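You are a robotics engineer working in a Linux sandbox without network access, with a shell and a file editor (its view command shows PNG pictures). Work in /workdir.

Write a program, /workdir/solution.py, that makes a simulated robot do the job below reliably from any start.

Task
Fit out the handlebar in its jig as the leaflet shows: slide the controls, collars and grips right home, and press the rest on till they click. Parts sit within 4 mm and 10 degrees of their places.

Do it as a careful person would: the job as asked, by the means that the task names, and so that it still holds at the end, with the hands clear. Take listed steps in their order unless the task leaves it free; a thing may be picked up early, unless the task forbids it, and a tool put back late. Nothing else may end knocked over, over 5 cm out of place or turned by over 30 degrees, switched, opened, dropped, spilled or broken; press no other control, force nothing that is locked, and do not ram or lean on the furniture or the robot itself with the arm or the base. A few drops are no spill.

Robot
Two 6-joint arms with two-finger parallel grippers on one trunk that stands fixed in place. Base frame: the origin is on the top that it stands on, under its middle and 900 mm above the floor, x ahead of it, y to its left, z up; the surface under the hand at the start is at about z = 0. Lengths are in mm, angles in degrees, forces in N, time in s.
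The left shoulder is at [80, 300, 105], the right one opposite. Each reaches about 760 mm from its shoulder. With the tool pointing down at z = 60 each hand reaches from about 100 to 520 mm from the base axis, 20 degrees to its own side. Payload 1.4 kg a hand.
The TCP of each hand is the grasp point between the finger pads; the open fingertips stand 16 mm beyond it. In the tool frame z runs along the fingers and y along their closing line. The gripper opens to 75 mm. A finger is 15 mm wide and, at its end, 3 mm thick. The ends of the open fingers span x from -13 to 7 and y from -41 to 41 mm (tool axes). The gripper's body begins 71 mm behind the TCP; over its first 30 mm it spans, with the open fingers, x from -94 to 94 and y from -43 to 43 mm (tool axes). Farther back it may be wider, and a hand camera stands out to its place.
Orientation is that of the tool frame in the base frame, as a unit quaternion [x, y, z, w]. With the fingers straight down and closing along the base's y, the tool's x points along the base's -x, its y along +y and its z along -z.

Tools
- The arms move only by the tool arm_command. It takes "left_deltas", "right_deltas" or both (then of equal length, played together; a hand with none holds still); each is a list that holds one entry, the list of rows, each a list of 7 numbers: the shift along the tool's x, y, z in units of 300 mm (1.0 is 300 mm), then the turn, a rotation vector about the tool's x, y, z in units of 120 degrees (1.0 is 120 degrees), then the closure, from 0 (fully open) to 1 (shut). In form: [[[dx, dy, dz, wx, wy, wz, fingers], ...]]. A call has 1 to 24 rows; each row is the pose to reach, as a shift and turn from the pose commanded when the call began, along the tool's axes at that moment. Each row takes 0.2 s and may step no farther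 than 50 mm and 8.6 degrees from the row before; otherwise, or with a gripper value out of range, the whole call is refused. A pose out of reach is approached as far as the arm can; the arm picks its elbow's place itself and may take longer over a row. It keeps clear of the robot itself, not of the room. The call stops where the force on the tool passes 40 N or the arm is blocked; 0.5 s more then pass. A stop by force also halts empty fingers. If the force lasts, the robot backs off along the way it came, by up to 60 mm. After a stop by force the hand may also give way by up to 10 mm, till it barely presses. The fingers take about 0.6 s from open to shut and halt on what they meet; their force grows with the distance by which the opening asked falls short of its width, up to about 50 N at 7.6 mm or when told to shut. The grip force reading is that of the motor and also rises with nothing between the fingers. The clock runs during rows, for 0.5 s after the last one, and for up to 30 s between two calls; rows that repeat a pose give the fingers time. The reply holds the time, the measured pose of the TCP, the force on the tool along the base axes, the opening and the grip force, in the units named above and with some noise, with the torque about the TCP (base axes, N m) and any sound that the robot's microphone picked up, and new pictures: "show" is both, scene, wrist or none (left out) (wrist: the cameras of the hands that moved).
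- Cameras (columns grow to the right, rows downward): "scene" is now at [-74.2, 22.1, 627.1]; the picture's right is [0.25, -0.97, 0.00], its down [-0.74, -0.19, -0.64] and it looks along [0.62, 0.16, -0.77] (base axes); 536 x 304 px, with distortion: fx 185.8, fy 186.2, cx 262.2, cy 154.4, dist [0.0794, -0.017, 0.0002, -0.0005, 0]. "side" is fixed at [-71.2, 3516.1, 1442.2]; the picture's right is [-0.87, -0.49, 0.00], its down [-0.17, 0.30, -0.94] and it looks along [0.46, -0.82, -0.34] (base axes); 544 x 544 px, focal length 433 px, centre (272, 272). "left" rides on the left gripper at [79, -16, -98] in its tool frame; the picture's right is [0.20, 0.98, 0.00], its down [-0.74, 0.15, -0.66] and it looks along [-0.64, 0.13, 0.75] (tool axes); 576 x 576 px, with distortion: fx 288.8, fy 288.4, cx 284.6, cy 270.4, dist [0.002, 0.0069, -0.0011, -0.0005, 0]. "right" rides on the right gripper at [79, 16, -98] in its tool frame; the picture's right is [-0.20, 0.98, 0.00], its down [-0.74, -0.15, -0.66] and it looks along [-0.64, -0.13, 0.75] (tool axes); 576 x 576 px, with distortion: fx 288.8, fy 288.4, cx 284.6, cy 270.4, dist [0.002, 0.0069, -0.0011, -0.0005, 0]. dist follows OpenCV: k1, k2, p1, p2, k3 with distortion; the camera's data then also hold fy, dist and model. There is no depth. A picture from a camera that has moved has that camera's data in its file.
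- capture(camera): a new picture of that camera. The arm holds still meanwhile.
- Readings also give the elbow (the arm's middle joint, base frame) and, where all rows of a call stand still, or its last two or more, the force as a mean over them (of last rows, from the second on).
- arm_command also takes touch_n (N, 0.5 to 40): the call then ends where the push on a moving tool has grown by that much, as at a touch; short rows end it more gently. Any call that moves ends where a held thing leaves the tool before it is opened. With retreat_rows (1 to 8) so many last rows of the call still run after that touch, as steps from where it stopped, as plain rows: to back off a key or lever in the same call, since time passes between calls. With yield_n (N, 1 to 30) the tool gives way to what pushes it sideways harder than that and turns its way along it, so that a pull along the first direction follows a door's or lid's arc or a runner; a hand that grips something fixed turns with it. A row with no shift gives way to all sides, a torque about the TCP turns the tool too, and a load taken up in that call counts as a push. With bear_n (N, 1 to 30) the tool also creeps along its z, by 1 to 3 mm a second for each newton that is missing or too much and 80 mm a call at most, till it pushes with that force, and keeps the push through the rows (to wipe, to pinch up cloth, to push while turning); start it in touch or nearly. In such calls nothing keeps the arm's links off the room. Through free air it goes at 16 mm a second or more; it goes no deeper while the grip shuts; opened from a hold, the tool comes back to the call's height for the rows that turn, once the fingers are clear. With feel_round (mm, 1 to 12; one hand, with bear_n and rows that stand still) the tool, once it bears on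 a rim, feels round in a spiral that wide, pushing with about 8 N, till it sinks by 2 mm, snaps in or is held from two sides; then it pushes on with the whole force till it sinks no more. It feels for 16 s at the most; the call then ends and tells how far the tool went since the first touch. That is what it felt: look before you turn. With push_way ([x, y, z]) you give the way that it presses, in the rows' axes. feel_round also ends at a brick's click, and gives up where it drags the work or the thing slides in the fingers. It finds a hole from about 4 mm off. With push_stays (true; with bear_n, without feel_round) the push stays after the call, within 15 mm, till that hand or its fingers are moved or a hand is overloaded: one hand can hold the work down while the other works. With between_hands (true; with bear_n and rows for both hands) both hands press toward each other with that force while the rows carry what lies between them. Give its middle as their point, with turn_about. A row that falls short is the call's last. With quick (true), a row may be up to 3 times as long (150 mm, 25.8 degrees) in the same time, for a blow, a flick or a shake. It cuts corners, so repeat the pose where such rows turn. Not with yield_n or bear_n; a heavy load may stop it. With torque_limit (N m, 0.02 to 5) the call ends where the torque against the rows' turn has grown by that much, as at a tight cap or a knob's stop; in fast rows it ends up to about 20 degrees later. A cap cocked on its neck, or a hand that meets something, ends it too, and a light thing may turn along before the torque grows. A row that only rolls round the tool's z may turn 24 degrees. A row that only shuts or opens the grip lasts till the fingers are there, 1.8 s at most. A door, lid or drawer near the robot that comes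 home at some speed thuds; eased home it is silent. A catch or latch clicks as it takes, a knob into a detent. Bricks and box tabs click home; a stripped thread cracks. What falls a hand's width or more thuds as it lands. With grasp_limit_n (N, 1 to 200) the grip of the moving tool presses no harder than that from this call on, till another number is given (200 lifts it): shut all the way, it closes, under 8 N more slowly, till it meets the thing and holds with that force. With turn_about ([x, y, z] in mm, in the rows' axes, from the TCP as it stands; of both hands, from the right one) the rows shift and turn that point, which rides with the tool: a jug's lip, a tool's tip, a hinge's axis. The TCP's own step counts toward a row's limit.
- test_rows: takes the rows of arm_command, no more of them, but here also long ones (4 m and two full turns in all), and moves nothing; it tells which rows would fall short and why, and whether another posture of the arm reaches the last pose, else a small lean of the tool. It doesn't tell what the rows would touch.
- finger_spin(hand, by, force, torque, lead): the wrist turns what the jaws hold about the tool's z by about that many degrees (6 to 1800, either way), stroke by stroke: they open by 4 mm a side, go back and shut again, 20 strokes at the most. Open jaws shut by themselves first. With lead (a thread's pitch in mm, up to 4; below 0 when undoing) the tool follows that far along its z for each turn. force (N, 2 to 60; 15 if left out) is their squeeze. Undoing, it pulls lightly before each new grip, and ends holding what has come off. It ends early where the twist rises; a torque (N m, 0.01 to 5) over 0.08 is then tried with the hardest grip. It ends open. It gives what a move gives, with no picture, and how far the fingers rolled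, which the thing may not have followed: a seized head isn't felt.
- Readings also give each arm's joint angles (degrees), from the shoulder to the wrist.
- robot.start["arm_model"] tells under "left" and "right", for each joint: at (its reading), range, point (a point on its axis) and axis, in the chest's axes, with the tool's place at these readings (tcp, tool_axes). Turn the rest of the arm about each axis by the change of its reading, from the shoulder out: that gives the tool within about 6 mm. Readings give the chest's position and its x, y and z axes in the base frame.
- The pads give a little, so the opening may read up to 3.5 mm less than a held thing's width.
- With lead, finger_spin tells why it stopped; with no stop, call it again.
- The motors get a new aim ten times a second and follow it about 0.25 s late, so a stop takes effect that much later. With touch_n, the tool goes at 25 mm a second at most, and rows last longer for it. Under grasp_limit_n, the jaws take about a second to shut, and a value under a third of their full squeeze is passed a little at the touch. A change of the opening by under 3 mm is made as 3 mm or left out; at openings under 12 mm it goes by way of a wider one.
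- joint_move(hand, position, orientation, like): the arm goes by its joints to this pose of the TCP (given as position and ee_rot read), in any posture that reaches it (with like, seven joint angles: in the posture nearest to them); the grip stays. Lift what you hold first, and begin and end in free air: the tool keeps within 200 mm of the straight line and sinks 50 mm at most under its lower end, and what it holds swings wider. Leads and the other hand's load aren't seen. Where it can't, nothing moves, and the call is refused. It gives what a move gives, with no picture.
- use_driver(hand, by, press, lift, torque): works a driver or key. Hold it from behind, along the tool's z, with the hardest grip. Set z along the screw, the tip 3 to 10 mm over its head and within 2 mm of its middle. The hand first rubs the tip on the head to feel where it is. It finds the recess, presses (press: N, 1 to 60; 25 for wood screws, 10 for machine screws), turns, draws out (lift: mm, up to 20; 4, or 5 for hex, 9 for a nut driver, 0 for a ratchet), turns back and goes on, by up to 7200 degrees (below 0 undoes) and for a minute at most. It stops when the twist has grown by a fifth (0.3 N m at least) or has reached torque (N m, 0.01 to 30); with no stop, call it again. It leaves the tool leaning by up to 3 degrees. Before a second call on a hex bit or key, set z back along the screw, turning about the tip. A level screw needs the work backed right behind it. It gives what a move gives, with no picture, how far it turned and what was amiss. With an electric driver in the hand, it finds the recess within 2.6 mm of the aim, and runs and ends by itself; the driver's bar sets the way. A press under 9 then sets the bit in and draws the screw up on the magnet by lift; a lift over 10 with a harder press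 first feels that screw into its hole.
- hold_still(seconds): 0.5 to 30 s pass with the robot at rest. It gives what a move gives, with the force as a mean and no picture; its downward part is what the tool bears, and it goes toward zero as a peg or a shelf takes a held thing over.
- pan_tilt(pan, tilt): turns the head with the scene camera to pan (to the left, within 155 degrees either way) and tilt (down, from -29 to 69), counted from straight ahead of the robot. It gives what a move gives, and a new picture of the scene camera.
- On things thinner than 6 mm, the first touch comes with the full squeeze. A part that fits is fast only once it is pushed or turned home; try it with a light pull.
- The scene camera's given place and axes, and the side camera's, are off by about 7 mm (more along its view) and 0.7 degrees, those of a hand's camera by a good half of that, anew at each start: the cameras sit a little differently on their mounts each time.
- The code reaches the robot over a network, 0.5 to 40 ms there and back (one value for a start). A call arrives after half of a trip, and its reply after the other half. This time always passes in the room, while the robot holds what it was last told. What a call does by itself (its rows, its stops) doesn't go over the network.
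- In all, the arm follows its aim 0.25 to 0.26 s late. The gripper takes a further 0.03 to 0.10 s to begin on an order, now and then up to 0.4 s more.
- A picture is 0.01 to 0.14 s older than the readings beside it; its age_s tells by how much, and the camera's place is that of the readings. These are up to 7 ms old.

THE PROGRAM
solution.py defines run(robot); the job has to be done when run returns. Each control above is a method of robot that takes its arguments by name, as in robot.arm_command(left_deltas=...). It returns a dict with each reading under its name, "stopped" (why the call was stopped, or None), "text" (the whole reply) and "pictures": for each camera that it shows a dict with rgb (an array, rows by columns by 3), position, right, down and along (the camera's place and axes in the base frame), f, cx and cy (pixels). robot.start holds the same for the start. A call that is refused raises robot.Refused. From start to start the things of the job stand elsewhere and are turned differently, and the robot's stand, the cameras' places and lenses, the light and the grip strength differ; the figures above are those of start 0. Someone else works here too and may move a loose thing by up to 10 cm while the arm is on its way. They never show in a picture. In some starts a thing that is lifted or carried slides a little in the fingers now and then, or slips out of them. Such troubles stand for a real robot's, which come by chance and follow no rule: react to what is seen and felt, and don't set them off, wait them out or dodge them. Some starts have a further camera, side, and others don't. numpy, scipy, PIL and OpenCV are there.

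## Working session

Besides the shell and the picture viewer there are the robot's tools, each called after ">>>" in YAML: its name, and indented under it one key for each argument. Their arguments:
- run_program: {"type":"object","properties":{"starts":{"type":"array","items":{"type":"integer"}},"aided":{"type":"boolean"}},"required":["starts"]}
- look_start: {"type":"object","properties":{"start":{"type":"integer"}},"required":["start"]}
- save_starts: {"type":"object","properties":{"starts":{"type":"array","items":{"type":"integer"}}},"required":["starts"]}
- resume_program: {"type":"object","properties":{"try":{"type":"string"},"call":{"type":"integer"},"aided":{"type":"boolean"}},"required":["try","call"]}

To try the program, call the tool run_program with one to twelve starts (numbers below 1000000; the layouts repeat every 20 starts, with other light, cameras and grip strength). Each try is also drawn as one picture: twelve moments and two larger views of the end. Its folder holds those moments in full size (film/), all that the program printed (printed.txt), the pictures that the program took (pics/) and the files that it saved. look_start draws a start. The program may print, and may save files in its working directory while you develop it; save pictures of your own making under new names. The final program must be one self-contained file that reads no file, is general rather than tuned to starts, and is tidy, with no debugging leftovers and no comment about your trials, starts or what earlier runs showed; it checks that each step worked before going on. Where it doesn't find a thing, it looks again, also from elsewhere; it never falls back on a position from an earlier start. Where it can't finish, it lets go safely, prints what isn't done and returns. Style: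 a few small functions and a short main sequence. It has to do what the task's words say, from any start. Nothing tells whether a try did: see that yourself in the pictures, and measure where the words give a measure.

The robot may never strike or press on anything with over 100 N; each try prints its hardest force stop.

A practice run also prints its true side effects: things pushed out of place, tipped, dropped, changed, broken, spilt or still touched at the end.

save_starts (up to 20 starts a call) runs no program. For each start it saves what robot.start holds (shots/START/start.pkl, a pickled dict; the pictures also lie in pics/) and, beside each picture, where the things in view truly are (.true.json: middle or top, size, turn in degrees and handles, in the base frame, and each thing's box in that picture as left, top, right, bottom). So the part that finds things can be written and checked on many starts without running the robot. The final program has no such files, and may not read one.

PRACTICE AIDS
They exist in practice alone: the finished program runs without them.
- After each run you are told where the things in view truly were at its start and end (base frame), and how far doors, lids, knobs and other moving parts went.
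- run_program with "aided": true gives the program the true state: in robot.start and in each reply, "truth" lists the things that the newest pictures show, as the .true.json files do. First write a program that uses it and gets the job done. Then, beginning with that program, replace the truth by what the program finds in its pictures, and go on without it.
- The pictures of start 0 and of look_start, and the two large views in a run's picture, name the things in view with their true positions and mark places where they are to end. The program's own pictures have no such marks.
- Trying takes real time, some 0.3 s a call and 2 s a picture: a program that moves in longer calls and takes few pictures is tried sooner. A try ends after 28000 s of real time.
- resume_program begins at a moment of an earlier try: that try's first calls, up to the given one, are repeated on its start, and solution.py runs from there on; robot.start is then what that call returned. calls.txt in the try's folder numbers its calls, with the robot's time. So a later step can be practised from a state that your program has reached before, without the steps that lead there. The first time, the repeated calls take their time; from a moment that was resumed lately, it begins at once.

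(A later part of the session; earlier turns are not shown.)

```bash
cd /workdir && cat src/c_picture.py src/d_arm.py
```

```text
# ---------------------------------------------------------------- pictures

class Picture:
    """An undistorted picture of a hand camera. Poses and points are in the camera's axes."""

    def __init__(self, shot):
        self.f = np.array([shot["f"], shot.get("fy", shot["f"])])
        self.centre = np.array([shot["cx"], shot["cy"]]) - 0.5
        self.size = shot["rgb"].shape[1::-1]
        K = np.array([[self.f[0], 0, self.centre[0]], [0, self.f[1], self.centre[1]], [0, 0, 1]])
        maps = cv2.initUndistortRectifyMap(K, np.array(shot.get("dist", np.zeros(5))), None, K, self.size, cv2.CV_32FC1)
        self.rgb = cv2.remap(shot["rgb"], *maps, cv2.INTER_CUBIC, borderMode=cv2.BORDER_REPLICATE)
        tone = cv2.GaussianBlur(np.sqrt(self.rgb.astype(np.float32) + 10), (0, 0), 0.7)
        self.gx, self.gy = cv2.Scharr(tone, -1, 1, 0) / 32, cv2.Scharr(tone, -1, 0, 1) / 32
        xx, yy, xy = (self.gx ** 2).sum(2), (self.gy ** 2).sum(2), (self.gx * self.gy).sum(2)
        grain = np.dstack([xx - yy, 2 * xy]) / (xx + yy + 0.1)[..., None]
        self.grain = {blur: cv2.GaussianBlur(grain, (0, 0), blur) for blur in (4, 2, 1)}

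    def project(self, points):
        return points[..., :2] / np.maximum(points[..., 2:], 1e-3) * self.f + self.centre

    def likeness(self, colour, width):
        """How like the colour each pixel is, in patches up to this width. The brightest grey is taken for white."""
        rgb, colour = cv2.GaussianBlur(self.rgb.astype(np.float32), (0, 0), 1) + 8, np.float32(colour)
        rgb /= rgb[rgb.min(2) >= np.percentile(rgb.min(2), 85)].mean(0)
        value = rgb.max(2)
        tint = ((rgb / value[..., None] - colour / colour.max()) ** 2).sum(2)
        like = np.exp(-tint / 0.07 - np.log(value / colour.max()) ** 2 / 0.3)
        return cv2.morphologyEx(like, cv2.MORPH_TOPHAT, np.ones((width, width)))

    def uncovered(self, blockers):
        """1 for each pixel that shows none of the blockers, else 0."""
        mask = np.ones(self.size[::-1], np.float32)
        for shape, T in blockers:
            quads = carry(T, shape.quads[shape.facing(inv(T)[:3, 3])])
            for quad in np.int32(self.project(quads[(quads[..., 2] > 5).all(1)]).round()):
                cv2.fillConvexPoly(mask, quad, 0)
        return mask

    def visible(self, group, T, others):
        """Outline points of a group of (shape, pose) at T that are in plain view, with the edges' normals."""
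        placed, found = [(shape, T @ at) for shape, at in group], []
        for shape, at in placed:
            points, ways = shape.outline(inv(at)[:3, 3], 3.5 / self.f[0])
            found.append(np.c_[carry(at, points), ways @ at[:3, :3].T])
        found = np.concatenate(found)
        pixels = self.project(found[:, :3])
        found = found[(found[:, 2] > 30) & ((pixels > 5) & (pixels < np.subtract(self.size, 6))).all(1)]
        points, ways = np.hsplit(found[~hidden(found[:, :3], placed + others)], 2)
        along = unit(ways[:, :2] * points[:, 2:] - points[:, :2] * ways[:, 2:])
        return carry(inv(T), points), np.c_[-along[:, 1], along[:, 0]]

    def slopes(self, points, normals, T):
        """How many pixels each point moves along its normal as T shifts and turns."""
        seen = carry(T, points)
        slope = normals * self.f / seen[:, 2:]
        slope = np.c_[slope, -(slope * seen[:, :2]).sum(1) / seen[:, 2]] @ T[:3, :3]
        return np.c_[slope, np.cross(points, slope)]

    def search(self, points, normals, T, spread):
        """The pose within the spread round T at which most points fall on edges of their own direction."""
        keep, root = slice(None, None, 1 + len(points) // 200), np.linalg.cholesky(spread)
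        points, (a, b), J = points[keep], normals[keep].T, self.slopes(points, normals, T)[keep] @ root
        moves = np.concatenate([np.tile(np.eye(3)[:, None], (1, len(points), 1)), np.cross(np.eye(3)[:, None], points)])
        moves, best = root.T @ (moves @ T[:3, :3].T).reshape(6, -1), np.zeros((1, 6))
        for blur, jitter, share in ((4, 30, 1.1), (4, 4, 0.5), (2, 2, 0.5), (2, 1, 0.5), (1, 0.7, 0.5), (1, 0.4, 0.5)):
            steps = np.linalg.cholesky(inv(np.eye(6) / share ** 2 + J.T @ J / len(J) / jitter ** 2))
            tries = np.r_[best, best[RANDOM.integers(len(best), size=1000)] + RANDOM.normal(size=(1000, 6)) @ steps.T]
            pixels = self.project(np.float32(carry(T, points) + (tries @ moves).reshape(len(tries), -1, 3)))
            grain = cv2.remap(self.grain[blur], np.float32(pixels), None, cv2.INTER_LINEAR)
            score = (grain[..., 0] * (a * a - b * b) + grain[..., 1] * 2 * a * b).mean(1) - 0.003 * (tries ** 2).sum(1)
            best = tries[np.argsort(-score)[:60]]
        return T @ twist(root @ best[0])

    def nearest_edges(self, pixels, normals, reach):
        """How far along each normal the likeliest edge lies, and its strength."""
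        steps = np.arange(-np.ceil(reach) - 1, np.ceil(reach) + 1.5)
        places = (pixels[:, None] + steps[:, None] * normals[:, None]).astype(np.float32)
        gx, gy = (cv2.remap(g, places, None, cv2.INTER_LINEAR) for g in (self.gx, self.gy))
        a, b = normals.T[..., None, None]
        strength = np.maximum(norm(gx * a + gy * b, axis=2) - norm(gx * b - gy * a, axis=2), 0)
        before, here, after = strength[:, :-2], strength[:, 1:-1], strength[:, 2:]
        offset = steps[1:-1] + np.clip((before - after) / np.minimum(2 * (before - 2 * here + after), -1e-9), -1, 1)
        merit = ((here >= before) & (here > after)) * np.sqrt(here) * np.exp(-(offset / reach) ** 2)
        best = np.arange(len(pixels)), merit.argmax(1)
        return offset[best], here[best] * (merit[best] > 0)

    def fit(self, group, guess, spread, others):
        """Pose of a rigid group, its covariance, and the share of its outline that the picture bears out."""
        T, prior = guess, inv(spread)
        for stage, reach in enumerate((None, 4, 3, 2, 2, 1.5, 1.5)):
            if stage in (0, 1, 4):
                points, normals = self.visible(group, T, others)
                if len(points) < 12:
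                    return guess, spread, 0.0
            if reach is None:
                T = self.search(points, normals, T, spread)
                continue
            pixels = self.project(carry(T, points))
            offset, strength = self.nearest_edges(pixels, normals, reach)
            for _ in range(3):
                miss = offset + ((pixels - self.project(carry(T, points))) * normals).sum(1)
                J = self.slopes(points, normals, T)
                weight = np.minimum(strength / 0.3, 1) / (1 + (3 * miss / reach) ** 2) / 2
                information = prior + J.T @ (J * weight[:, None])
                T = T @ twist(np.linalg.solve(information, J.T @ (weight * miss) + prior @ between(T, guess)))
        return T, inv(information), np.mean((abs(miss) < 1) & (strength > 0.1))


# ---------------------------------------------------------------- arms

JOINTS = [0, 1, 3, 4, 5, 6]
STIFFNESS = np.repeat([80e3, 10e3], 3)                   # of the joints, in N mm a radian
PLAY = np.radians([0.3, 0.3, 0.3, 0.5, 0.5, 0.7])        # what a joint's reading is off by from move to move
OPEN = 75.0


class Setback(Exception):
    """A step did not work."""


def friction(q):
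    """How far friction keeps each joint behind its aim; the shoulder's grows with its load."""
    return np.radians([0.35, 0.85 + 0.75 * np.sin(q[1]), 0.9, 0.75, 0.78, 0.75])


def gape(width, more):
    """The opening that clears a thing of this width; fingers that only push stay shut."""
    return min(width + more, OPEN) if width else 0


class Arm:
    """An arm whose flaws (place of its foot, joint offsets, play) are learnt from its pictures of the jig."""

    def __init__(self, robot, side, parts):
        self.robot, self.side, self.parts, self.outward = robot, side, parts, 1 if side == "left" else -1
        model = robot.start["arm_model"][side]
        self.rest, self.ranges = np.radians(model["at"])[JOINTS], np.radians(model["range"])[JOINTS]
        pivots = np.array(model["point"])[JOINTS]
        self.axes, self.pivots = unit(np.array(model["axis"])[JOINTS]), pivots - pivots[0]
        self.tcp = pose(model["tcp"] - pivots[0], Rotation.from_matrix(np.transpose(model["tool_axes"])).as_matrix())
        self.foot = pose(pivots[0] + robot.start["chest position"])
        self.base, self.located = pose((-280, 0, TABLE)), False
        self.flaws = np.zeros(18)
        self.spread = np.diag(np.r_[30, 30, 12, np.radians([0.7, 0.7, 5] + [2] * 6), PLAY] ** 2)
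        self.q, self.aim, self.lag, self.sag = self.rest, self.rest, np.zeros(6), np.zeros(6)
        self.asked, self.work, self.held, self.hold, self.width = OPEN, None, None, np.eye(4), 0
        self.note(robot.start)
        self.mount = self.find_mount(robot.start["pictures"][side])

    def note(self, reply):
        """Takes over the readings; the play of each joint that has moved is unknown again."""
        q = np.radians(reply[self.side + "_joint angles"])[JOINTS]
        self.read = pose(reply[self.side + "_position"], Rotation.from_quat(reply[self.side + "_ee_rot"]).as_matrix())
        kept = np.r_[np.ones(12), np.exp(-abs(q - self.q) / np.radians(6))]
        self.flaws *= kept
        self.spread = self.spread * np.outer(kept, kept) + np.diag((1.02 - kept ** 2) * np.r_[np.zeros(12), PLAY] ** 2)
        self.spread[:6, :6] += doubt(0.1, 0.01)
        self.q, self.opening, self.force = q, reply[self.side + "_opening"], np.array(reply[self.side + "_force"])

    def find_mount(self, shot):
        """Where the camera truly sits on the tool, from how it sees the fingers."""
        stated = pose(shot["position"], Rotation.from_matrix(np.c_[shot["right"], shot["down"], shot["along"]]).as_matrix())
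        guess = inv(stated) @ self.read
        beyond = [(Shape(box(-110, 20, 90, -101, -50)), guess)]
        return inv(Picture(shot).fit(fingers(self.opening), guess, doubt(4, 0.3), beyond)[0])

    @property
    def limits(self):
        """The readings that the joints can reach: an offset brings one end of its range nearer."""
        return self.ranges - np.clip(self.flaws[6:12, None], (-1, 0), (0, 1))

    def chain(self, q):
        """The tool's pose from the foot at these joint angles, and its Jacobian in the tool's axes."""
        T, axes, pivots = np.eye(4), [], []
        for axis, pivot, angle in zip(self.axes, self.pivots, q - self.rest):
            axes.append(T[:3, :3] @ axis)
            pivots.append(carry(T, pivot))
            R = cv2.Rodrigues(axis * angle)[0]
            T = T @ pose(pivot - R @ pivot, R)
        T = T @ self.tcp
        return T, np.c_[np.cross(axes, T[:3, 3] - pivots) @ T[:3, :3], axes @ T[:3, :3]].T

    def tool(self, q=None, flaws=None):
        """Where the tool truly is at these readings."""
        q, flaws = self.q if q is None else q, self.flaws if flaws is None else flaws
        return self.base @ self.foot @ twist(flaws[:6]) @ self.chain(q + flaws[6:12] + flaws[12:])[0]

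    def joints(self, goal, near=None):
        """The readings at which the tool is at the goal; at a joint's limit it gives up its turn first."""
        offsets, goal = self.flaws[6:12] + self.flaws[12:], inv(self.base @ self.foot @ twist(self.flaws[:6])) @ goal
        q = np.array([self.axes[0, 2] * np.arctan2(goal[1, 3], goal[0, 3]), 0.4, 1.8, 0.9, 1.57, 0]) if near is None else near
        weight, (low, high) = np.repeat([1, 20], 3), self.limits.T + [[0.02], [-0.02]]
        for _ in range(30):
            T, J = self.chain(q + offsets)
            J, miss = J * weight[:, None], between(T, goal) * weight
            step = np.linalg.solve(J.T @ J + np.eye(6), J.T @ miss)
            J[:, ((q <= low) & (step < 0)) | ((q >= high) & (step > 0))] = 0
            step = np.linalg.solve(J.T @ J + np.eye(6), J.T @ miss)
            q = np.clip(q + step * min(1, 0.4 / (abs(step).max() + 1e-9)), low, high)
            if abs(step).max() < 1e-3:
                break
        return q

    def leeway(self, goal, force=np.zeros(3)):
        """Degrees left to the nearest joint limit with the tool pushing at the goal; below 0 if it is out of reach."""
        q = self.joints(goal)
        miss, aims = between(self.tool(q), goal), np.array([q, q + self.load(q, force)])
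        return np.degrees(np.min([aims - self.limits[:, 0], self.limits[:, 1] - aims]) - norm(miss[3:])) - norm(miss[:3])

    def line(self, first, last):
        """Joint angles from first to last that take the tool along a straight line and turn it evenly."""
        start, goal = self.tool(first), self.tool(last)
        way, path = between(start, goal), []
        for share in np.linspace(0, 1, 2 + int(norm(way[:3]) / 12 + abs(last - first).max() / 0.15)):
            q = first + share * (last - first)
            T = start @ twist(share * way)
            path.append(self.joints(T if norm(way[3:]) < 0.3 else pose(T[:3, 3], self.tool(q)[:3, :3]), q))
        return path

    def load(self, q, force):
        """How far the aims must lie beyond the joints for the held part, or the fingertips, to push with this force."""
        force = force @ self.tool(q)[:3, :3]
        point = (self.hold if self.held else FINGERTIP)[:3, 3]
        return self.chain(q)[1].T @ np.r_[force, np.cross(point, force)] / STIFFNESS

    def course(self, path, pace, force=np.zeros(3), shake=0.0):
        """Aims, one for each row, that lead through the joint angles of the path at pace mm a row.

        Each lies ahead by what friction and the push take. A fading shake at the end frees the joints of friction.
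        """
        q, aims, paces, band = self.q, [self.aim], [], friction(path[-1])
        for goal, speed in zip(path, np.broadcast_to(pace, len(path))):
            load = self.sag + self.load(goal, force)
            for there in np.linspace(q, goal, 2 + int(abs(goal - q).max() / 0.03))[1:]:
                self.lag, q = np.clip(self.lag + 20 * (there - q), -band, band), there
                aims.append(q + load + self.lag)
                paces.append(speed)
        poses = [self.chain(aim)[0] for aim in aims]
        steps = np.array([between(A, B) for A, B in zip(poses, poses[1:])])
        cost = np.maximum(norm(steps[:, :3], axis=1) / paces, norm(steps[:, 3:], axis=1) / 0.12)
        cost = np.cumsum(np.r_[0, cost + 1e-6])
        marks = np.linspace(0, cost[-1], 2 + int(cost[-1]))[1:]
        aims = list(np.transpose([np.interp(marks, cost, column) for column in np.transpose(aims)]))
        if shake:
            swings = np.linspace(shake, 0.85, 6) * np.tile([1, -1], 3)
            aims += [q + load + swing * band * [1, 1, -1, 1, 1, 1] for swing in swings.repeat(2)] + [q + load]
            self.lag = np.zeros(6)
        return np.clip(aims, *self.limits.T)

    def rows(self, aims):
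        start, scale = self.chain(self.aim)[0], np.repeat([300, np.radians(120)], 3)
        return [[*map(float, between(start, self.chain(aim)[0]) / scale), 1 - self.asked / OPEN] for aim in aims]

    def follow(self, path, pace, shake=0.0):
        """Moves through free air, and learns from where the joints come to rest how far they hang."""
        play({self: self.course(path, pace, shake=shake)}, wait=3)
        miss, band = self.aim - self.q - self.sag, friction(self.q) * (0.1 if shake else 1.3)
        self.lag = np.clip(miss, -band, band)
        miss = miss - self.lag
        if abs(miss).max() > np.radians(1.5):
            self.stand()
        else:
            self.sag = np.clip(self.sag + np.clip(0.7 * miss, -0.005, 0.005), -0.015, 0.015)
        if abs(miss).max() > np.radians(3):
            raise Setback("the hand met something on its way")

    def way_to(self, goal):
        return self.line(self.q, self.joints(goal, self.q))

    def move(self, goal, pace=8, shake=0.0):
        self.follow(self.way_to(goal), pace, shake)

    def stand(self):
        """Sets the aims on the joints as they stand, since a stop leaves them at a pose that isn't told."""
        self.aim, self.lag, T = self.q, np.zeros(6), self.read
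        with suppress(self.robot.Refused):
            take_in([self], self.robot.joint_move(hand=self.side, position=T[:3, 3].tolist(),
                                                  orientation=Rotation.from_matrix(T[:3, :3]).as_quat().tolist()))

    def grip(self, opening, newtons=200):
        """Sets the fingers. The robot may end the call as they let go; the opening then tells how things stand."""
        self.asked = opening
        with suppress(Setback):
            play({self: [self.aim]}, wait=2 if newtons > 50 else 9, grasp_limit_n=newtons)

    def release(self):
        """Opens the fingers with no push left on them, so that the hand stays where it is."""
        self.stand()
        self.held = None
        self.grip(gape(self.width, 10))
        self.stand()

    def learn(self, picture, group, others):
        """Corrects the flaws by a fit of the group, which stands in the world but may have been nudged."""
        def view(flaws):
            return inv(self.tool(flaws=flaws) @ self.mount)
        guess, fits = view(self.flaws), []
        J = np.transpose([between(guess, view(self.flaws + 1e-4 * e)) / 1e-4 for e in np.eye(18)])
        for nudged in (0, 1):
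            before = self.spread + nudged * np.pad(doubt((4, 4, 2), (0.3, 0.3, 0.8)), (0, 12))
            T, left, quality = picture.fit(group, guess, J @ before @ J.T, others)
            fits.append((quality - 0.07 * nudged, T, left, before))
            if quality > 0.65:
                break
        quality, T, left, before = max(fits, key=lambda fit: fit[0])
        if quality > 0.45:
            spread = J @ before @ J.T
            gain = before @ J.T @ inv(spread)
            for _ in range(3):
                self.flaws = self.flaws + gain @ between(view(self.flaws), T)
            self.spread = before - gain @ (spread - left) @ gain.T
        return quality


def take_in(arms, reply):
    """Notes the readings of the arms that moved, and puts clicks and pops down to the parts that they work on.

    A pop from a part that was never pressed comes from its nearest neighbour, which then has to be fitted again.
    """
    sounds = str(reply.get("heard"))
    for arm in arms:
        arm.note(reply)
        if arm.work:
            arm.work.heard += sounds.count("snap") / len(arms)
        suspects = [part for part in arm.parts[::-1] if part.heard or (part is arm.work and part.presses)]
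        if "pop" in sounds and suspects:
            part = min(suspects, key=lambda part: 0 if part is arm.work else norm(between(part.home, arm.tool())[:3]))
            part.heard = max(part.heard - sounds.count("pop") / len(arms), 0)
            if part.fitted:
                part.fitted, part.caught = False, part.on_bar


def play(courses, wait=0, **options):
    """Takes one arm or both through their aims and then waits so many rows."""
    count, robot = max(map(len, courses.values())) + wait, next(iter(courses)).robot
    for first in range(0, count, 24):
        aims = {arm: [course[min(i, len(course) - 1)] for i in range(first, min(first + 24, count))]
                for arm, course in courses.items()}
        try:
            reply = robot.arm_command(**{arm.side + "_deltas": [arm.rows(aims[arm])] for arm in courses}, **options)
        except robot.Refused as refusal:
            raise Setback(f"a move was refused ({refusal})")
        take_in(courses, reply)
        for arm in courses:
            arm.aim = aims[arm][-1]
            if reply["stopped"] or "out of reach" in reply["text"]:
                arm.stand()
        if reply["stopped"]:
            raise Setback("the hand was stopped")
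    return reply
```

```bash
cd /workdir && cat src/e_looking.py src/g_main.py
```

```text
# ---------------------------------------------------------------- looking

FIELD = np.dstack(np.mgrid[-110:170:4, -440:440:4])      # where things are looked for


def scenery(parts, but=None):
    return [(JIG, np.eye(4))] + [(part.shape, part.pose) for part in parts if part.pose is not None and part is not but]


class View(Picture):
    """A new picture of an arm's camera, with the camera's pose in the world."""

    def __init__(self, arm):
        super().__init__(play({arm: [arm.aim]}, wait=1, show="wrist")["pictures"][arm.side])
        self.camera = arm.tool() @ arm.mount
        self.hand = [(shape, inv(arm.mount) @ T) for shape, T in hand(arm.opening)]

    def blockers(self, things):
        return self.hand + [(shape, inv(self.camera) @ T) for shape, T in things]

    def shown(self, shape, T, things):
        """How much of the outline of a shape at T is in plain view."""
        return len(self.visible([(shape, np.eye(4))], inv(self.camera) @ T, self.blockers(things))[0])

    def measure(self, shape, guess, spread, things):
        """The pose of a shape near the guess, and how well the picture bears it out."""
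        T, _, quality = self.fit([(shape, np.eye(4))], inv(self.camera) @ guess, spread, self.blockers(things))
        return self.camera @ T, quality


def coverage(views, maps, points, yaws):
    """For each yaw and each place of the field, the mean of the views' maps (value, weight) at the points."""
    votes = np.zeros((len(yaws), *FIELD.shape[:2], 2), np.float32)
    for point in points:
        level, plane = np.dstack([FIELD, np.full(FIELD.shape[:2], point[2])]), 0
        for view, values in zip(views, maps):
            seen = carry(inv(view.camera), level).astype(np.float32)
            weight = (seen[..., 2:] > 30) / (1 + (seen[..., 2:] / 300) ** 4) / len(points)
            plane = plane + weight * cv2.remap(values, view.project(seen).astype(np.float32), None, cv2.INTER_LINEAR)
        for layer, yaw in zip(votes, yaws):
            layer += np.roll(plane, -np.int32(np.round(carry(turn("z", yaw), point)[:2] / 4)), (0, 1))
    return votes[..., 0] / (votes[..., 1] + 0.3)


def spot(views, colours, width, lying, yaws, things, count):
    """Scores and poses at which a thing's coloured points fall best on their colours; the first yaw is the likeliest."""
    masks = [view.uncovered(view.blockers(things)) for view in views]
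    apart = abs((yaws[:, None] - yaws + 180) % 360 - 180)
    score, found = (1 - apart[0] / 600)[:, None, None], []
    for points, colour in colours:
        maps = [np.dstack([view.likeness(colour, width) * mask, mask]) for view, mask in zip(views, masks)]
        score = score * coverage(views, maps, carry(lying, points), yaws) ** (1 / len(colours))
    for _ in range(count):
        k, i, j = np.unravel_index(score.argmax(), score.shape)
        found.append((score[k, i, j], pose((*FIELD[i, j], 0)) @ turn("z", yaws[k]) @ lying))
        score[apart[k] <= 30, max(i - 4, 0):i + 5, max(j - 4, 0):j + 5] = 0
    return found


def find_jig(arm, view):
    """Moves the world's origin to the jig, if the picture shows it."""
    yaws = np.array(sorted(range(-40, 41, 4), key=abs))
    fits = [view.measure(JIG, T, doubt(10, 3), []) for _, T in spot([view], JIG_COLOURS, 301, np.eye(4), yaws, [], 4)]
    T, quality = max(fits, key=lambda fit: fit[1])
    if quality > 0.55 and view.shown(JIG, T, []) > 300:
        origin = pose((*T[:2, 3], 0)) @ turn("z", heading(T))
        arm.base, arm.located = inv(origin) @ arm.base, True


def find(part, views, parts, turned):
    """Looks for the part on the mat, by its colours and then by its outline. Returns whether it is there."""
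    things, best, part.pose = scenery(parts, part), 0, None
    yaws = heading(part.home) + turned + np.array(sorted(range(-90, 91, 15), key=abs))
    colours = [(skin[RANDOM.choice(len(skin), 24)], colour) for skin, colour in zip(part.shape.skins, part.colours)]
    width = 2 * max(int(np.ptp(part.shape.skins[0], axis=0).min()), 8) + 5
    for score, guess in spot(views, colours, width, part.lying, yaws, things, 30):
        if score < max(0.12, 1.1 * best):
            break
        nearest = sorted(views, key=lambda view: -view.shown(part.shape, guess, things))[:3]
        fits = [view.measure(part.shape, guess, part.unsure(5, 10), things) for view in nearest]
        weights = np.array([quality ** 4 + 1e-6 for _, quality in fits])
        quality = np.average([quality for _, quality in fits], weights=weights)
        merit = score * quality ** 2 * (0.3 if part.on_bar and guess[1, 3] * part.way[1] > 60 else 1)
        if quality > 0.5 and merit > best:
            part.pose, best = guess @ twist(np.average([between(guess, T) for T, _ in fits], 0, weights)), merit
    return part.pose is not None


def see_jig(arm, view, parts):
    """Corrects the arm's flaws by the view, if it shows enough of the jig and the parts that are fitted."""
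    fixed = scenery([part for part in parts if part.fitted])
    loose = view.blockers(scenery([part for part in parts if not part.fitted])[1:])
    if len(view.visible(fixed, inv(view.camera), loose)[0]) > 120:
        arm.learn(view, fixed, loose)
    view.camera = arm.tool() @ arm.mount


def see_held(arm, view, parts):
    """Corrects the hold on the part in the hand, which may have slid down. A small part's size tells no distance."""
    def measured(mm, degrees, way, more):
        spread = doubt(mm, degrees * part.spins / (4 if part.round else 1)) + more * np.outer(way, way)
        vague = spread + 30 * part.round * np.outer(ray, ray)
        T, quality = view.measure(rubber(arm.opening) if part.soft else part.shape, guess, vague, scenery(parts, part))
        return guess @ twist(spread @ inv(vague) @ between(guess, T)), quality
    part, guess = arm.held, arm.tool() @ arm.hold
    ray = np.r_[unit(carry(inv(guess), view.camera[:3, 3]) - part.shape.skin.mean(0)), 0, 0, 0]
    near, far = measured(1.2, 1.5, ray, -1.2), measured(3.5, 7, np.r_[guess[2, :3], 0, 0, 0], 40)
    T, quality = far if far[1] > near[1] + 0.2 else near
    if arm.opening < arm.width - 8 or (part.soft and quality < 0.3):
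        arm.held, part.pose = None, part.pose if part.engaged() else None
        raise Setback(f"the {part.name} slipped out of the fingers")
    part.pose = T if quality > 0.45 else guess
    arm.hold = inv(arm.tool()) @ part.pose


def look(arm, parts):
    """Takes a view and learns from it where the hand and the part in it are."""
    view = View(arm)
    if arm.held:
        arm.held.pose = arm.tool() @ arm.hold
    see_jig(arm, view, parts)
    if arm.held:
        see_held(arm, view, parts)
    return view


def see_part(arm, part, spread, parts):
    """Takes a view and measures a part that is not in the hand. Returns whether it is still near its last place."""
    T, quality = look(arm, parts).measure(part.shape, part.levelled(), spread, scenery(parts, part))
    if quality > 0.45:
        part.pose = T
    return quality > 0.45


# ---------------------------------------------------------------- the job

def hand_for(part, arms, parts):
    """The arm at the part's end of the bar; for the other parts the arm that holds it, or that can take it best."""
    if part.on_bar:
        return max(arms, key=lambda arm: arm.outward * part.home[1, 3])
    return max(arms, key=lambda arm: np.inf if arm.held is part else plan_hold(arm, part, parts)[0])


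def recover(arm, parts):
    """Frees the hand after a setback. It keeps hold of a part, and stays where that part is already on."""
    arm.stand()
    if arm.held:
        with suppress(Setback):
            look(arm, parts)
    if not arm.held:
        arm.grip(max(arm.asked, gape(arm.width, 10)))
    if not (arm.held and arm.held.engaged()):
        withdraw(arm)


def persist(arms, step, parts):
    """Does one step, and after a setback goes on from how things stand."""
    team = []
    for _ in range(10):
        try:
            for arm in team:
                recover(arm, parts)
            if any(part.pose is None for part in step):
                park(arms, parts)
                survey([arm for arm in arms if not arm.held], parts)
            if any(part.pose is None for part in step):
                break
            team = [hand_for(part, arms, parts) for part in step]
            park([arm for arm in arms if arm not in team], parts)
            return fit(team, step, parts)
        except Setback as setback:
            print(f"Setback: {setback}.")
    raise Setback(f"the {step[0].name} could not be {'found' if step[0].pose is None else 'fitted'}")


def put_away(arm, parts):
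    """Frees the hand of a part that could not be fitted: it stays on the jig, or goes back to where it lay."""
    recover(arm, parts)
    if arm.held and not arm.held.engaged():
        lay_down(arm, arm.held.taken_at, parts)
    if arm.held:
        arm.release()
        withdraw(arm)


def run(robot):
    parts = leaflet()
    arms = [Arm(robot, side, parts) for side in ("right", "left")]
    try:
        survey(arms, parts)
        for step in steps(parts) * 2:
            if not all(part.fitted for part in step):
                persist(arms, step, parts)
        park(arms[:1], parts)
        straighten(arms[1], next(part for part in parts if part.shape is BRAKE), parts)
    except Setback as setback:
        print(f"Giving up: {setback}.")
        for arm in arms:
            with suppress(Setback):
                put_away(arm, parts)
    with suppress(Setback):
        park(arms, parts)
    missing = [part.name for part in parts if not part.fitted]
    print("Not fitted: " + ", ".join(missing) if missing else "All parts are fitted.")
```

```bash
cd /workdir && cat src/f_job.py; cat dev/t71.py
```

```text
# ---------------------------------------------------------------- moving among the things

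HOVER = 32           # height over its hold from which the hand comes down on a part
LOOKOUTS = [(-25, 170, 81, -75, 30), (-30, 100, 111, -10, 22), (-20, 230, 96, 0, 20), (-15, 300, 55, -10, 15)]


def station(arm, x, y, z, yaw, lean):
    """A pose of the tool; y and yaw count toward the arm's own side."""
    return pose((x, y * arm.outward, z)) @ pointing(yaw * arm.outward, lean)


def obstacles(parts, but):
    return cKDTree(np.concatenate([carry(T, shape.skin) for shape, T in scenery(parts, but)]))


def before_leaflet(points):
    return AHEAD + (points[..., 2] - MAT) / 5 - points[..., 0]


def motor_gap(arm, T):
    """The gap between the leaflet and the motor that stands out from the wrist, away from the arm's foot."""
    away = (carry(T, WRIST) - carry(arm.base, arm.foot[:3, 3])) * (1, 1, 0)
    motor = carry(T, WRIST) + 54 * unit(away - away @ T[:3, 2] * T[:3, 2])
    return before_leaflet(motor) - 33 if LEAFLET[0] - 30 < motor[1] < LEAFLET[1] + 30 else np.inf


def clearances(arm, tools, opening, tree):
    """For each tool pose the least gap, up to 20 mm, between the hand with what it holds and anything else.

    The place of the hand's body is less surely known than that of the fingers, so it keeps a margin.
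    """
    solids = hand(opening) + [(CAMERA, arm.mount)] + ([(arm.held.shape, arm.hold)] if arm.held else [])
    points = np.concatenate([carry(T, shape.skin[::5 if shape is PALM else 2]) for shape, T in solids])
    margins, points = 3 * (points[:, 2] < -60), np.array([carry(T, points) for T in tools])
    gaps = tree.query(points, distance_upper_bound=24)[0] - margins, points[..., 2] - MAT, before_leaflet(points)
    return np.minimum(np.min(gaps, axis=(0, 2)), [motor_gap(arm, T) for T in tools]).clip(max=20)


def travel(arm, goal, parts):
    """Takes the tool to the goal by the first way that is clear: direct, or up, over and down."""
    def over(q, height, ahead):
        T = arm.tool(q)
        return arm.joints(pose((min(T[0, 3], ahead), T[1, 3], max(T[2, 3], height)), T[:3, :3]), q)
    end, tree, ways = arm.joints(goal), obstacles(parts, arm.held), []
    for height, ahead in [(height, x) for height in (MAT, -20, 20, 50, 80, 110) for x in (AHEAD, 70)]:
        stops = [arm.q, over(arm.q, height, ahead), over(end, height, ahead), end]
        path = np.concatenate([arm.line(first, last) for first, last in zip(stops, stops[1:])])
        tools = np.array([arm.tool(q) for q in path])
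        gaps = clearances(arm, tools, max(arm.opening, arm.asked), tree)
        wanted = np.min([gaps[i] + norm(tools[:, :3, 3] - tools[i, :3, 3], axis=1) / 4 for i in (0, -1)], 0).clip(max=18)
        ways.append((np.maximum(wanted - 1 - gaps, 0).sum(), gaps, path))
        if ways[-1][0] == 0:
            break
    _, gaps, path = min(ways, key=lambda way: way[0])
    if gaps.min() < min(gaps[0], gaps[-1], 8) - 3:
        raise Setback("there is no clear way for the hand")
    arm.follow(path, np.where(gaps < 17, 12, 30))


def withdraw(arm):
    arm.move(shifted(arm.tool(), UP * 25 - arm.tool()[:3, 2] * 15))


def park(arms, parts):
    for arm in arms:
        goal = arm.base @ station(arm, 230, 340, 180, -20, 20)
        if not arm.held and norm(between(arm.tool(), goal)[:3]) > 30:
            travel(arm, goal, parts)


# ---------------------------------------------------------------- finding everything

def locate(arm):
    """Looks for the jig from high up, from one place after another. Returns the view that shows it."""
    arm.move(arm.base @ station(arm, 230, 300, 190, 0, 20), pace=25)
    for y in (50, 170, -40, 290):
        arm.move(arm.base @ station(arm, 215, y, 205, -20, 25), pace=30)
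        view = View(arm)
        find_jig(arm, view)
        if arm.located:
            see_jig(arm, view, [])
            return view
    raise Setback("the jig is not to be seen")


def tour(arm, parts, aside=0):
    views = [] if arm.located else [locate(arm)]
    for x, y, *rest in LOOKOUTS:
        travel(arm, station(arm, x + aside, y + aside, *rest), parts)
        views.append(look(arm, parts))
    park([arm], parts)
    return views


def survey(arms, parts):
    """Finds the parts whose places aren't known, the coloured ones first; for any that is missing it looks again."""
    views = []
    for aside in (0, 35):
        views += [view for arm in arms for view in tour(arm, parts, aside)]
        for part in sorted(parts, key=lambda part: np.ptp(part.colours[0]) < 0.1):
            if part.pose is None and not find(part, views, parts, 0) and aside:
                find(part, views, parts, 180)
            if part.pose is not None and part.found_at is None:
                part.found_at = part.levelled()
        if all(part.pose is not None for part in parts):
            return


# ---------------------------------------------------------------- picking

def plan_hold(arm, part, parts):
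    """Merit, number and goal of the hold that leaves the most room at both ends, and a view of the part.

    The goal is its home or else, for a part that was moved into a corner, the place where it was found.
    """
    def room(T, away, opening, enough):
        gap = min(arm.leeway(T), arm.leeway(shifted(T, away))) - 2
        if gap > 0:
            gap = min(gap, clearances(arm, [T, shifted(T, away)], opening, tree).min())
        return np.clip(gap / enough, 0, 1) ** 2

    def in_view(T, at):
        eye = inv(T @ arm.mount)
        blockers = [(shape, eye @ there) for shape, there in scenery(parts, part)]
        return 1.1 - hidden(carry(eye @ at, part.shape.skin[::5]), blockers).mean()
    tree, plans, lying = obstacles(parts, part), [(0, 0, None)], part.levelled()
    moved = not (part.cradled or part.caught) and norm(lying[:3, 3] - part.found_at[:3, 3]) > 10
    for rank, (hold, width) in enumerate(choices := part.choices()):
        start, end, opening = lying @ hold, part.home @ hold, gape(width, part.slack)
        merit = room(start, UP * HOVER, opening, 7) * np.exp(-rank / len(choices) / 2 - 2 * part.shunned.count((arm, rank)))
        if merit:
            merit *= in_view(shifted(start, UP * HOVER), lying) * in_view(start, lying)
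            fitting = room(end, -part.way * (part.entry + 15), gape(width, 8), 5) * in_view(end, part.home) ** 3
            strain = min(arm.leeway(end, part.way * 28 * part.clicks) - 5, 0) / 3
            plans.append((merit * fitting * np.exp(strain), rank, part.home))
            if moved:
                plans.append((merit * room(part.found_at @ hold, UP * HOVER, opening, 7) / 5, rank, part.found_at))
    return max(plans, key=lambda plan: plan[0])


def reach_for(arm, part, parts):
    """Brings the fingers round the part; they come down once they are seen to be above it. Returns hold and goal."""
    merit, rank, goal = plan_hold(arm, part, parts)
    if not merit:
        part.pose = part.pose if part.engaged() else None
        raise Setback(f"there is no room to take the {part.name}")
    hold, arm.width = part.choices()[rank]
    arm.work, arm.asked, part.pose = part, gape(arm.width, part.slack), part.levelled()
    planned = part.pose
    travel(arm, shifted(part.pose @ hold, UP * HOVER), parts)
    for _ in range(3):
        if not see_part(arm, part, part.unsure(7, 10), parts) and not part.engaged():
            part.pose = None
            raise Setback(f"the {part.name} is not where it was")
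        if not part.cradled and norm(between(planned, part.pose)[:3]) > 10:
            raise Setback(f"the {part.name} has been moved")
        above = shifted(part.pose @ hold, UP * HOVER)
        off = norm(between(arm.tool(), above)[:3])
        if off > 2.5:
            arm.move(above, pace=6)
        if off < 10:
            break
    part.shunned.append((arm, rank))
    for attempt in range(3):
        arm.move(part.pose @ hold, pace=6, shake=1.3 * (attempt > 1 or part.round))
        see_part(arm, part, part.unsure(2.5, 3), parts)
        off = norm(between(arm.tool(), part.pose @ hold)[:3])
        if off < (1.4 if part.round else 2):
            break
    if off > 5:
        raise Setback(f"the hand does not get to the {part.name}")
    return hold, goal


def pick(arm, part, parts):
    hold, goal = reach_for(arm, part, parts)
    arm.grip(arm.width - 2.5 if part.soft else 0)
    if not -5 < arm.opening - arm.width < 1.6:
        raise Setback(f"the fingers missed the {part.name}")
    part.shunned.pop()
    arm.held, arm.hold = part, inv(arm.tool()) @ part.pose
    arm.hold[1, 3] = inv(hold)[1, 3]
    if not part.engaged():
        part.taken_at = part.taken_at if part.presses else part.levelled()
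        arm.move(shifted(arm.tool(), UP * HOVER))
    look(arm, parts)
    if goal is not part.home:
        lay_down(arm, goal, parts)
        raise Setback(f"the {part.name} needs another hold")


def lay_down(arm, place, parts):
    part = arm.held
    travel(arm, shifted(place, UP * HOVER) @ inv(arm.hold), parts)
    align(arm, shifted(place, UP * 15), parts)
    play(pushing(arm, place, -UP, 4), wait=2)
    arm.release()
    part.pose = place
    withdraw(arm)


def back_up(arm, part, parts):
    """Sets the shut fingertips against the back of a part that only lacks its click."""
    hold, _ = reach_for(arm, part, parts)
    if not part.engaged():
        raise Setback(f"the {part.name} has come off")
    play({arm: arm.course(arm.way_to(shifted(part.pose @ hold, 7 * part.way)), 2)}, wait=2)


# ---------------------------------------------------------------- fitting

def align(arm, target, parts):
    """Brings the held part to the target in free air, by eye."""
    part = arm.held
    for attempt in range(4):
        arm.move(target @ inv(arm.hold), pace=6, shake=1.5 * (attempt > 0))
        look(arm, parts)
        miss = carry(part.pose, part.nose) - carry(target, part.nose)
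        if norm(np.cross(miss, part.way)) < 1 and norm(between(part.pose, target)[3:]) < 0.035:
            return


def pushing(arm, target, force, pace, shake=0.0):
    """The course that takes the held part toward the target, pushing with this force."""
    return {arm: arm.course(arm.way_to(target @ inv(arm.hold)), pace, force, shake)}


def thread(arm, part, parts):
    """Puts the held part over the bar's end. Later tries aim at places round the first."""
    aim = carry(turn("y", 137 * part.tries), UP * 1.3 * np.sqrt(part.tries % 8)) - UP * 0.5 * (part.shape in (COLLAR, GRIP, CAP))
    on = shifted(part.before_home(max(part.entry - 6, 0)), aim)
    align(arm, shifted(part.before_home(part.entry + 7), aim), parts)
    play(pushing(arm, on, 0 * UP, 4))
    play(pushing(arm, on, 2 * part.way, 6, shake=1.6), wait=2)
    if part.clicks:
        play(pushing(arm, shifted(part.home, -2 * UP), 2.5 * part.way - 1.5 * UP, 3, shake=1.5), wait=2)


def insert(arm, part, parts):
    """Dips an edge of the held part past the socket's rim, draws it against the rim's wall and sets the part level.

    Then it tugs the part aside, which takes it off the rim if it isn't in.
    """
    def dipped(edge):
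        slope, nose = np.minimum(1.5 / foot, 0.12) * edge, carry(part.home, part.nose)
        return pose(nose + UP * (RIM - 1.5)) @ twist((0, 0, 0, -slope[1], slope[0], 0)) @ pose(-nose) @ part.home

    def room(edge):
        T = shifted(dipped(edge), UP * 6) @ inv(arm.hold)
        return min(arm.leeway(T) - 3, clearances(arm, [T], arm.opening, tree)[0])
    foot, tree = part.shape.skin[part.shape.skin[:, 2] < part.nose[2] + 0.1, :2].max(0), obstacles(parts, part)
    back, aside = unit(arm.tool()[:2, :2].T)
    edges = [-1.4 * back, 1.4 * back] if part.round else [(1, 1), (1, -1), (-1, 1), (-1, -1)]
    edges = sorted(edges, key=room, reverse=True)
    edge = edges[part.tries % max(sum(room(edge) > 0 for edge in edges), 1)]
    T, wall = dipped(edge), np.r_[edge, 0] * (-1 if part.shape is COVER else 1)
    short = shifted(T, -wall * (3.5 if part.round else 2.5))
    align(arm, shifted(short, UP * 11), parts)
    play(pushing(arm, shifted(short, -1.5 * UP), 0 * UP, 3), wait=1)
    play(pushing(arm, shifted(T, wall), 2.2 * wall - 2.2 * UP, 4, shake=1.5))
    play(pushing(arm, part.before_home(1.2), wall - 4 * UP, 3, shake=1.6))
    aside = np.r_[aside, 0] * np.copysign(1, aside @ wall[:2])
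    play(pushing(arm, shifted(part.before_home(1.2), 3 * aside), 1.5 * aside - 2.5 * UP, 3, shake=1.5), wait=1)


def has_caught(part, view):
    """Whether the held part is on the bar, or has stayed in its fitting; the view tells little along its ray."""
    if not part.clicks:
        return part.shortfall() < part.entry - 3.5
    miss, ray = part.pose[:3, 3] - part.before_home(1.3)[:3, 3], unit(part.pose[:3, 3] - view.camera[:3, 3])
    return norm(np.cross(miss, ray)) < 2.8 and abs(miss @ ray) < 6 and (miss[2] < 2.6 or part.tries > 2)


def engage(arm, part, parts):
    """Gets the held part on the bar or into its socket. If that fails, a part that is easily put back is laid down."""
    part.caught = False
    travel(arm, part.before_home(part.entry + 20) @ inv(arm.hold), parts)
    look(arm, parts)
    for _ in range(4):
        (thread if part.on_bar else insert)(arm, part, parts)
        part.tries += 1
        part.caught = has_caught(part, look(arm, parts))
        if part.engaged():
            return
        part.caught = False
    if (part.soft or not part.cradled) and not part.presses:
        arm.move(shifted(arm.tool(), -15 * part.way))
        lay_down(arm, part.taken_at, parts)
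    raise Setback(f"the {part.name} does not go on")


def slide(arm, part, parts):
    """Slides the held part along the bar till it is home, pushing harder where it sticks."""
    force = 2
    while force < 13:
        left = part.shortfall()
        goal = max(left - (14 if left > part.entry - 10 else 48), 0)
        force = force if goal else max(force, 5)
        play(pushing(arm, part.before_home(goal), force * part.way, 8, shake=1.5 * (force > 2)), wait=2)
        look(arm, parts)
        if not goal and part.shortfall() < 1.8:
            return
        if not goal or part.shortfall() > (left + goal) / 2:
            force += 2.5
    if not part.seated():
        raise Setback(f"the {part.name} sticks on the bar")


def clicked(step):
    return sum(part.heard for part in step) >= sum(part.clicks for part in step)


def bear(arms, force):
    """Pushes the held parts on from where the joints stand. The arms stop by themselves at what they can't bear."""
    with suppress(Setback):
        play({arm: arm.course([arm.q], 6 if force else 15, force * arm.work.way) for arm in arms}, wait=2)


def press(arms, step):
    """Presses the held parts harder and harder till they click, and lets the arms unbend again."""
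    for force in (11, 16, 21, 26, 31, 36, 42):
        if not clicked(step):
            bear(arms, force)
    bear(arms, 0)
    bear(arms, 0)


def let_go(arm, part, parts):
    """Opens the fingers, draws back, and looks where the part sits."""
    arm.release()
    withdraw(arm)
    see_part(arm, part, part.unsure(2.5, 3), parts)


def fit(arms, step, parts):
    """Fits the parts of a step, one for each of these arms, going on from wherever they are."""
    for arm, part in zip(arms, step):
        if not arm.held:
            (back_up if part.clicks and part.engaged() else pick)(arm, part, parts)
        if not part.engaged():
            engage(arm, part, parts)
    if part.clicks:
        press(arms, step)
    else:
        slide(arm, part, parts)
    if not (clicked(step) or part.on_bar):
        part.presses += 1
        part.caught = bool(arm.held) and part.presses > 1 and has_caught(part, look(arm, parts))
        if arm.held and not part.caught:
            raise Setback(f"the {part.name} does not click")
    for arm, part in zip(arms, step):
        part.pose = part.home
        let_go(arm, part, parts)
    if not (clicked(step) and all(part.seated() for part in step)):
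        raise Setback(f"the {step[0].name} is not home")
    for part in step:
        part.pose, part.fitted = part.at_rest(), True


def straighten(arm, part, parts):
    """Turns the brake lever back up in the play of its ring, with a light grip that leaves it home."""
    hold, arm.width = part.holds[0]
    arm.work, arm.asked = None, gape(arm.width, 16)
    travel(arm, shifted(part.pose @ hold, UP * HOVER), parts)
    for height in (HOVER, 0, 0):
        look(arm, parts)
        arm.move(shifted(part.pose @ hold, UP * height), pace=6)
    arm.grip(0, newtons=7)
    play({arm: arm.course(arm.way_to(turn("y", -5) @ arm.tool()), 1, np.array([-2, 0, -1]), shake=1.2)}, wait=1)
    arm.release()
    withdraw(arm)
# what limits the room for each bar part's holds
import pickle,sys; exec(open('/workdir/dev/core.py').read()); np.set_printoptions(precision=0,suppress=True,linewidth=200)
exec('KNOWN'+open('/workdir/dev/hooks.py').read().split('\nKNOWN')[1].split('\nmain')[0])
class R: start=pickle.load(open('/workdir/shots/0/start.pkl','rb'))
arms={s:Arm(R,s) for s in('left','right')}
for a in arms.values(): a.base=pose((-250,-70,TABLE))
def lim(arm,T,op,tree):
    P=np.concatenate([carry(A,s.skin) for s,A in hand(op)+[(CAMERA,arm.mount)]]); W=carry(T,P); d,i=tree.query(W); d=d-3*(P[:,2]<-60); k=d.argmin()
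    return '%.1f tool%s at%s mat%.0f leaf%.0f mot%.0f lee%.0f'%(d[k],P[k],tree.data[i[k]]+(250,70,94),W[:,2].min()-MAT,before_leaflet(W).min(),min(motor_gap(arm,T),99),arm.leeway(T))
for k in map(int,sys.argv[1:]):
    parts=leaflet()
    for i,p in enumerate(parts): p.pose=p.at_rest() if i<k else pose(np.r_[np.subtract(KNOWN[p.name],(250,70)),0],p.home[:3,:3])@p.lying
    part=parts[k]; tree=obstacles(parts,part); arm=arms['left' if part.home[1,3]>0 else 'right']
    for hold,w in part.holds:
        print(part.name,round(np.degrees(np.arccos(-hold[2,2]))),'PICK',lim(arm,part.pose@hold,gape(w,16),tree),'\n      HOME',lim(arm,part.home@hold,gape(w,8),tree),'lee28 %.0f'%arm.leeway(part.home@hold,part.way*28))
```

```bash
cd /workdir && export OMP_NUM_THREADS=1 OPENBLAS_NUM_THREADS=1; sed -i 's/Arm(R,s) for/Arm(R,s,[]) for/' dev/t71.py; python dev/t71.py 0 1 2 3 4 5 6 7 8 9; grep -h "PLAN.*brake" tries/020*/log.txt 2>/dev/null | head -20; ls; ls tries 2>/dev/null | tail -3
```

```text
light switch 20 PICK 2.2 tool[  6.  51. -46.] at[331.  76.  89.] mat19 leaf4 mot14 lee19 
      HOME 5.2 tool[ -9. -24.  12.] at[265.  14.  94.] mat75 leaf155 mot99 lee32 lee28 32
light switch 25 PICK 0.9 tool[  6.  51. -47.] at[332.  70.  88.] mat18 leaf4 mot12 lee29 
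      HOME 5.5 tool[ -9. -24.  12.] at[265.  14.  94.] mat74 leaf155 mot99 lee37 lee28 37
light switch 30 PICK 0.4 tool[  4.  52. -48.] at[332.  67.  88.] mat18 leaf3 mot10 lee37 
      HOME 5.9 tool[ -7. -24.  14.] at[265.  14.  94.] mat74 leaf154 mot99 lee43 lee28 43
bell 15 PICK 38.8 tool[ 7. 27. 14.] at[394. 253.  43.] mat45 leaf17 mot12 lee26 
      HOME 16.0 tool[-3. 22. 16.] at[262. 126. 103.] mat101 leaf161 mot99 lee20 lee28 20
throttle 38 PICK 16.4 tool[ 5. 38.  5.] at[ 256. -209.   30.] mat12 leaf69 mot99 lee35 
      HOME 5.9 tool[ -9. -30.  12.] at[266.  -4.  92.] mat68 leaf154 mot99 lee54 lee28 49
brake lever 36 PICK 0.4 tool[-45. -49. -29.] at[254. 280.  97.] mat20 leaf75 mot99 lee10 
      HOME 4.5 tool[-17. -33.   3.] at[233. 143. 112.] mat76 leaf130 mot99 lee32 lee28 29
brake lever 34 PICK 0.6 tool[-45. -45. -29.] at[258. 278.  97.] mat20 leaf75 mot99 lee12 
      HOME 4.2 tool[-19. -34.   1.] at[233. 143. 112.] mat76 leaf130 mot99 lee31 lee28 31
right collar 30 PICK 24.9 tool[  6. -25. -15.] at[ 252. -245.   39.] mat12 leaf150 mot99 lee35 
      HOME 4.6 tool[ -7. -20.  14.] at[265. -22.  97.] mat78 leaf157 mot99 lee42 lee28 42
right collar 20 PICK 24.8 tool[-79. -27. -53.] at[ 257. -138.  102.] mat13 leaf152 mot99 lee36 
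      HOME 4.5 tool[ -7. -20.  14.] at[265. -22.  97.] mat79 leaf158 mot99 lee32 lee28 32
right collar 10 PICK 10.4 tool[-81.  -9. -62.] at[ 250. -138.  103.] mat13 leaf152 mot99 lee34 
      HOME 4.5 tool[ -7. -20.  12.] at[265. -22.  97.] mat79 leaf159 mot99 lee23 lee28 23
left collar 30 PICK 13.4 tool[-54.  26. -38.] at[260. 278.  98.] mat12 leaf150 mot99 lee6 
      HOME 3.3 tool[-5. 20. 16.] at[270. 160.  94.] mat78 leaf157 mot99 lee27 lee28 27
left collar 20 PICK 5.3 tool[-53.  26. -37.] at[261. 278.  94.] mat13 leaf152 mot99 lee18 
      HOME 2.2 tool[-7. 21. 14.] at[270. 160.  94.] mat79 leaf158 mot99 lee24 lee28 24
left collar 10 PICK 4.1 tool[-44.  10. -62.] at[250. 278. 103.] mat13 leaf152 mot99 lee28 
      HOME 1.1 tool[-7. 21. 14.] at[270. 160.  94.] mat79 leaf159 mot99 lee21 lee28 21
right grip 20 PICK 13.0 tool[ 6. 29.  3.] at[ 340. -264.   30.] mat9 leaf8 mot99 lee32 
      HOME 9.4 tool[-8. 20. 12.] at[239. -75.  94.] mat75 leaf157 mot99 lee32 lee28 32
left grip 20 PICK 60.0 tool[-35. -26. -17.] at[367. 281.  43.] mat9 leaf8 mot99 lee13 
      HOME 9.4 tool[-8. 20. 12.] at[261. 215.  94.] mat75 leaf157 mot99 lee20 lee28 20
right end cap 18 PICK 8.6 tool[  7. -28.   7.] at[ 276. -264.   30.] mat13 leaf152 mot99 lee31 
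      HOME 5.5 tool[-11.  20.   9.] at[ 235. -132.   99.] mat79 leaf158 mot99 lee26 lee28 26
right end cap 18 PICK 8.9 tool[  7. -27.   9.] at[ 276. -264.   30.] mat15 leaf152 mot99 lee30 
      HOME 5.7 tool[ -9. -20.  12.] at[ 265. -132.   99.] mat80 leaf158 mot99 lee26 lee28 26
left end cap 18 PICK 26.0 tool[-94.   9. -62.] at[250. 272. 110.] mat13 leaf152 mot99 lee5 
      HOME 5.5 tool[-11.  20.   9.] at[265. 272.  99.] mat79 leaf158 mot99 lee13 lee28 13
left end cap 18 PICK 27.0 tool[-94.   9. -62.] at[250. 272. 110.] mat15 leaf152 mot99 lee5 
      HOME 5.7 tool[ -9. -20.  12.] at[235. 272.  99.] mat80 leaf158 mot99 lee12 lee28 12
__pycache__
dev
mk.sh
pics
runs
shots
solution.py
src
start0
```

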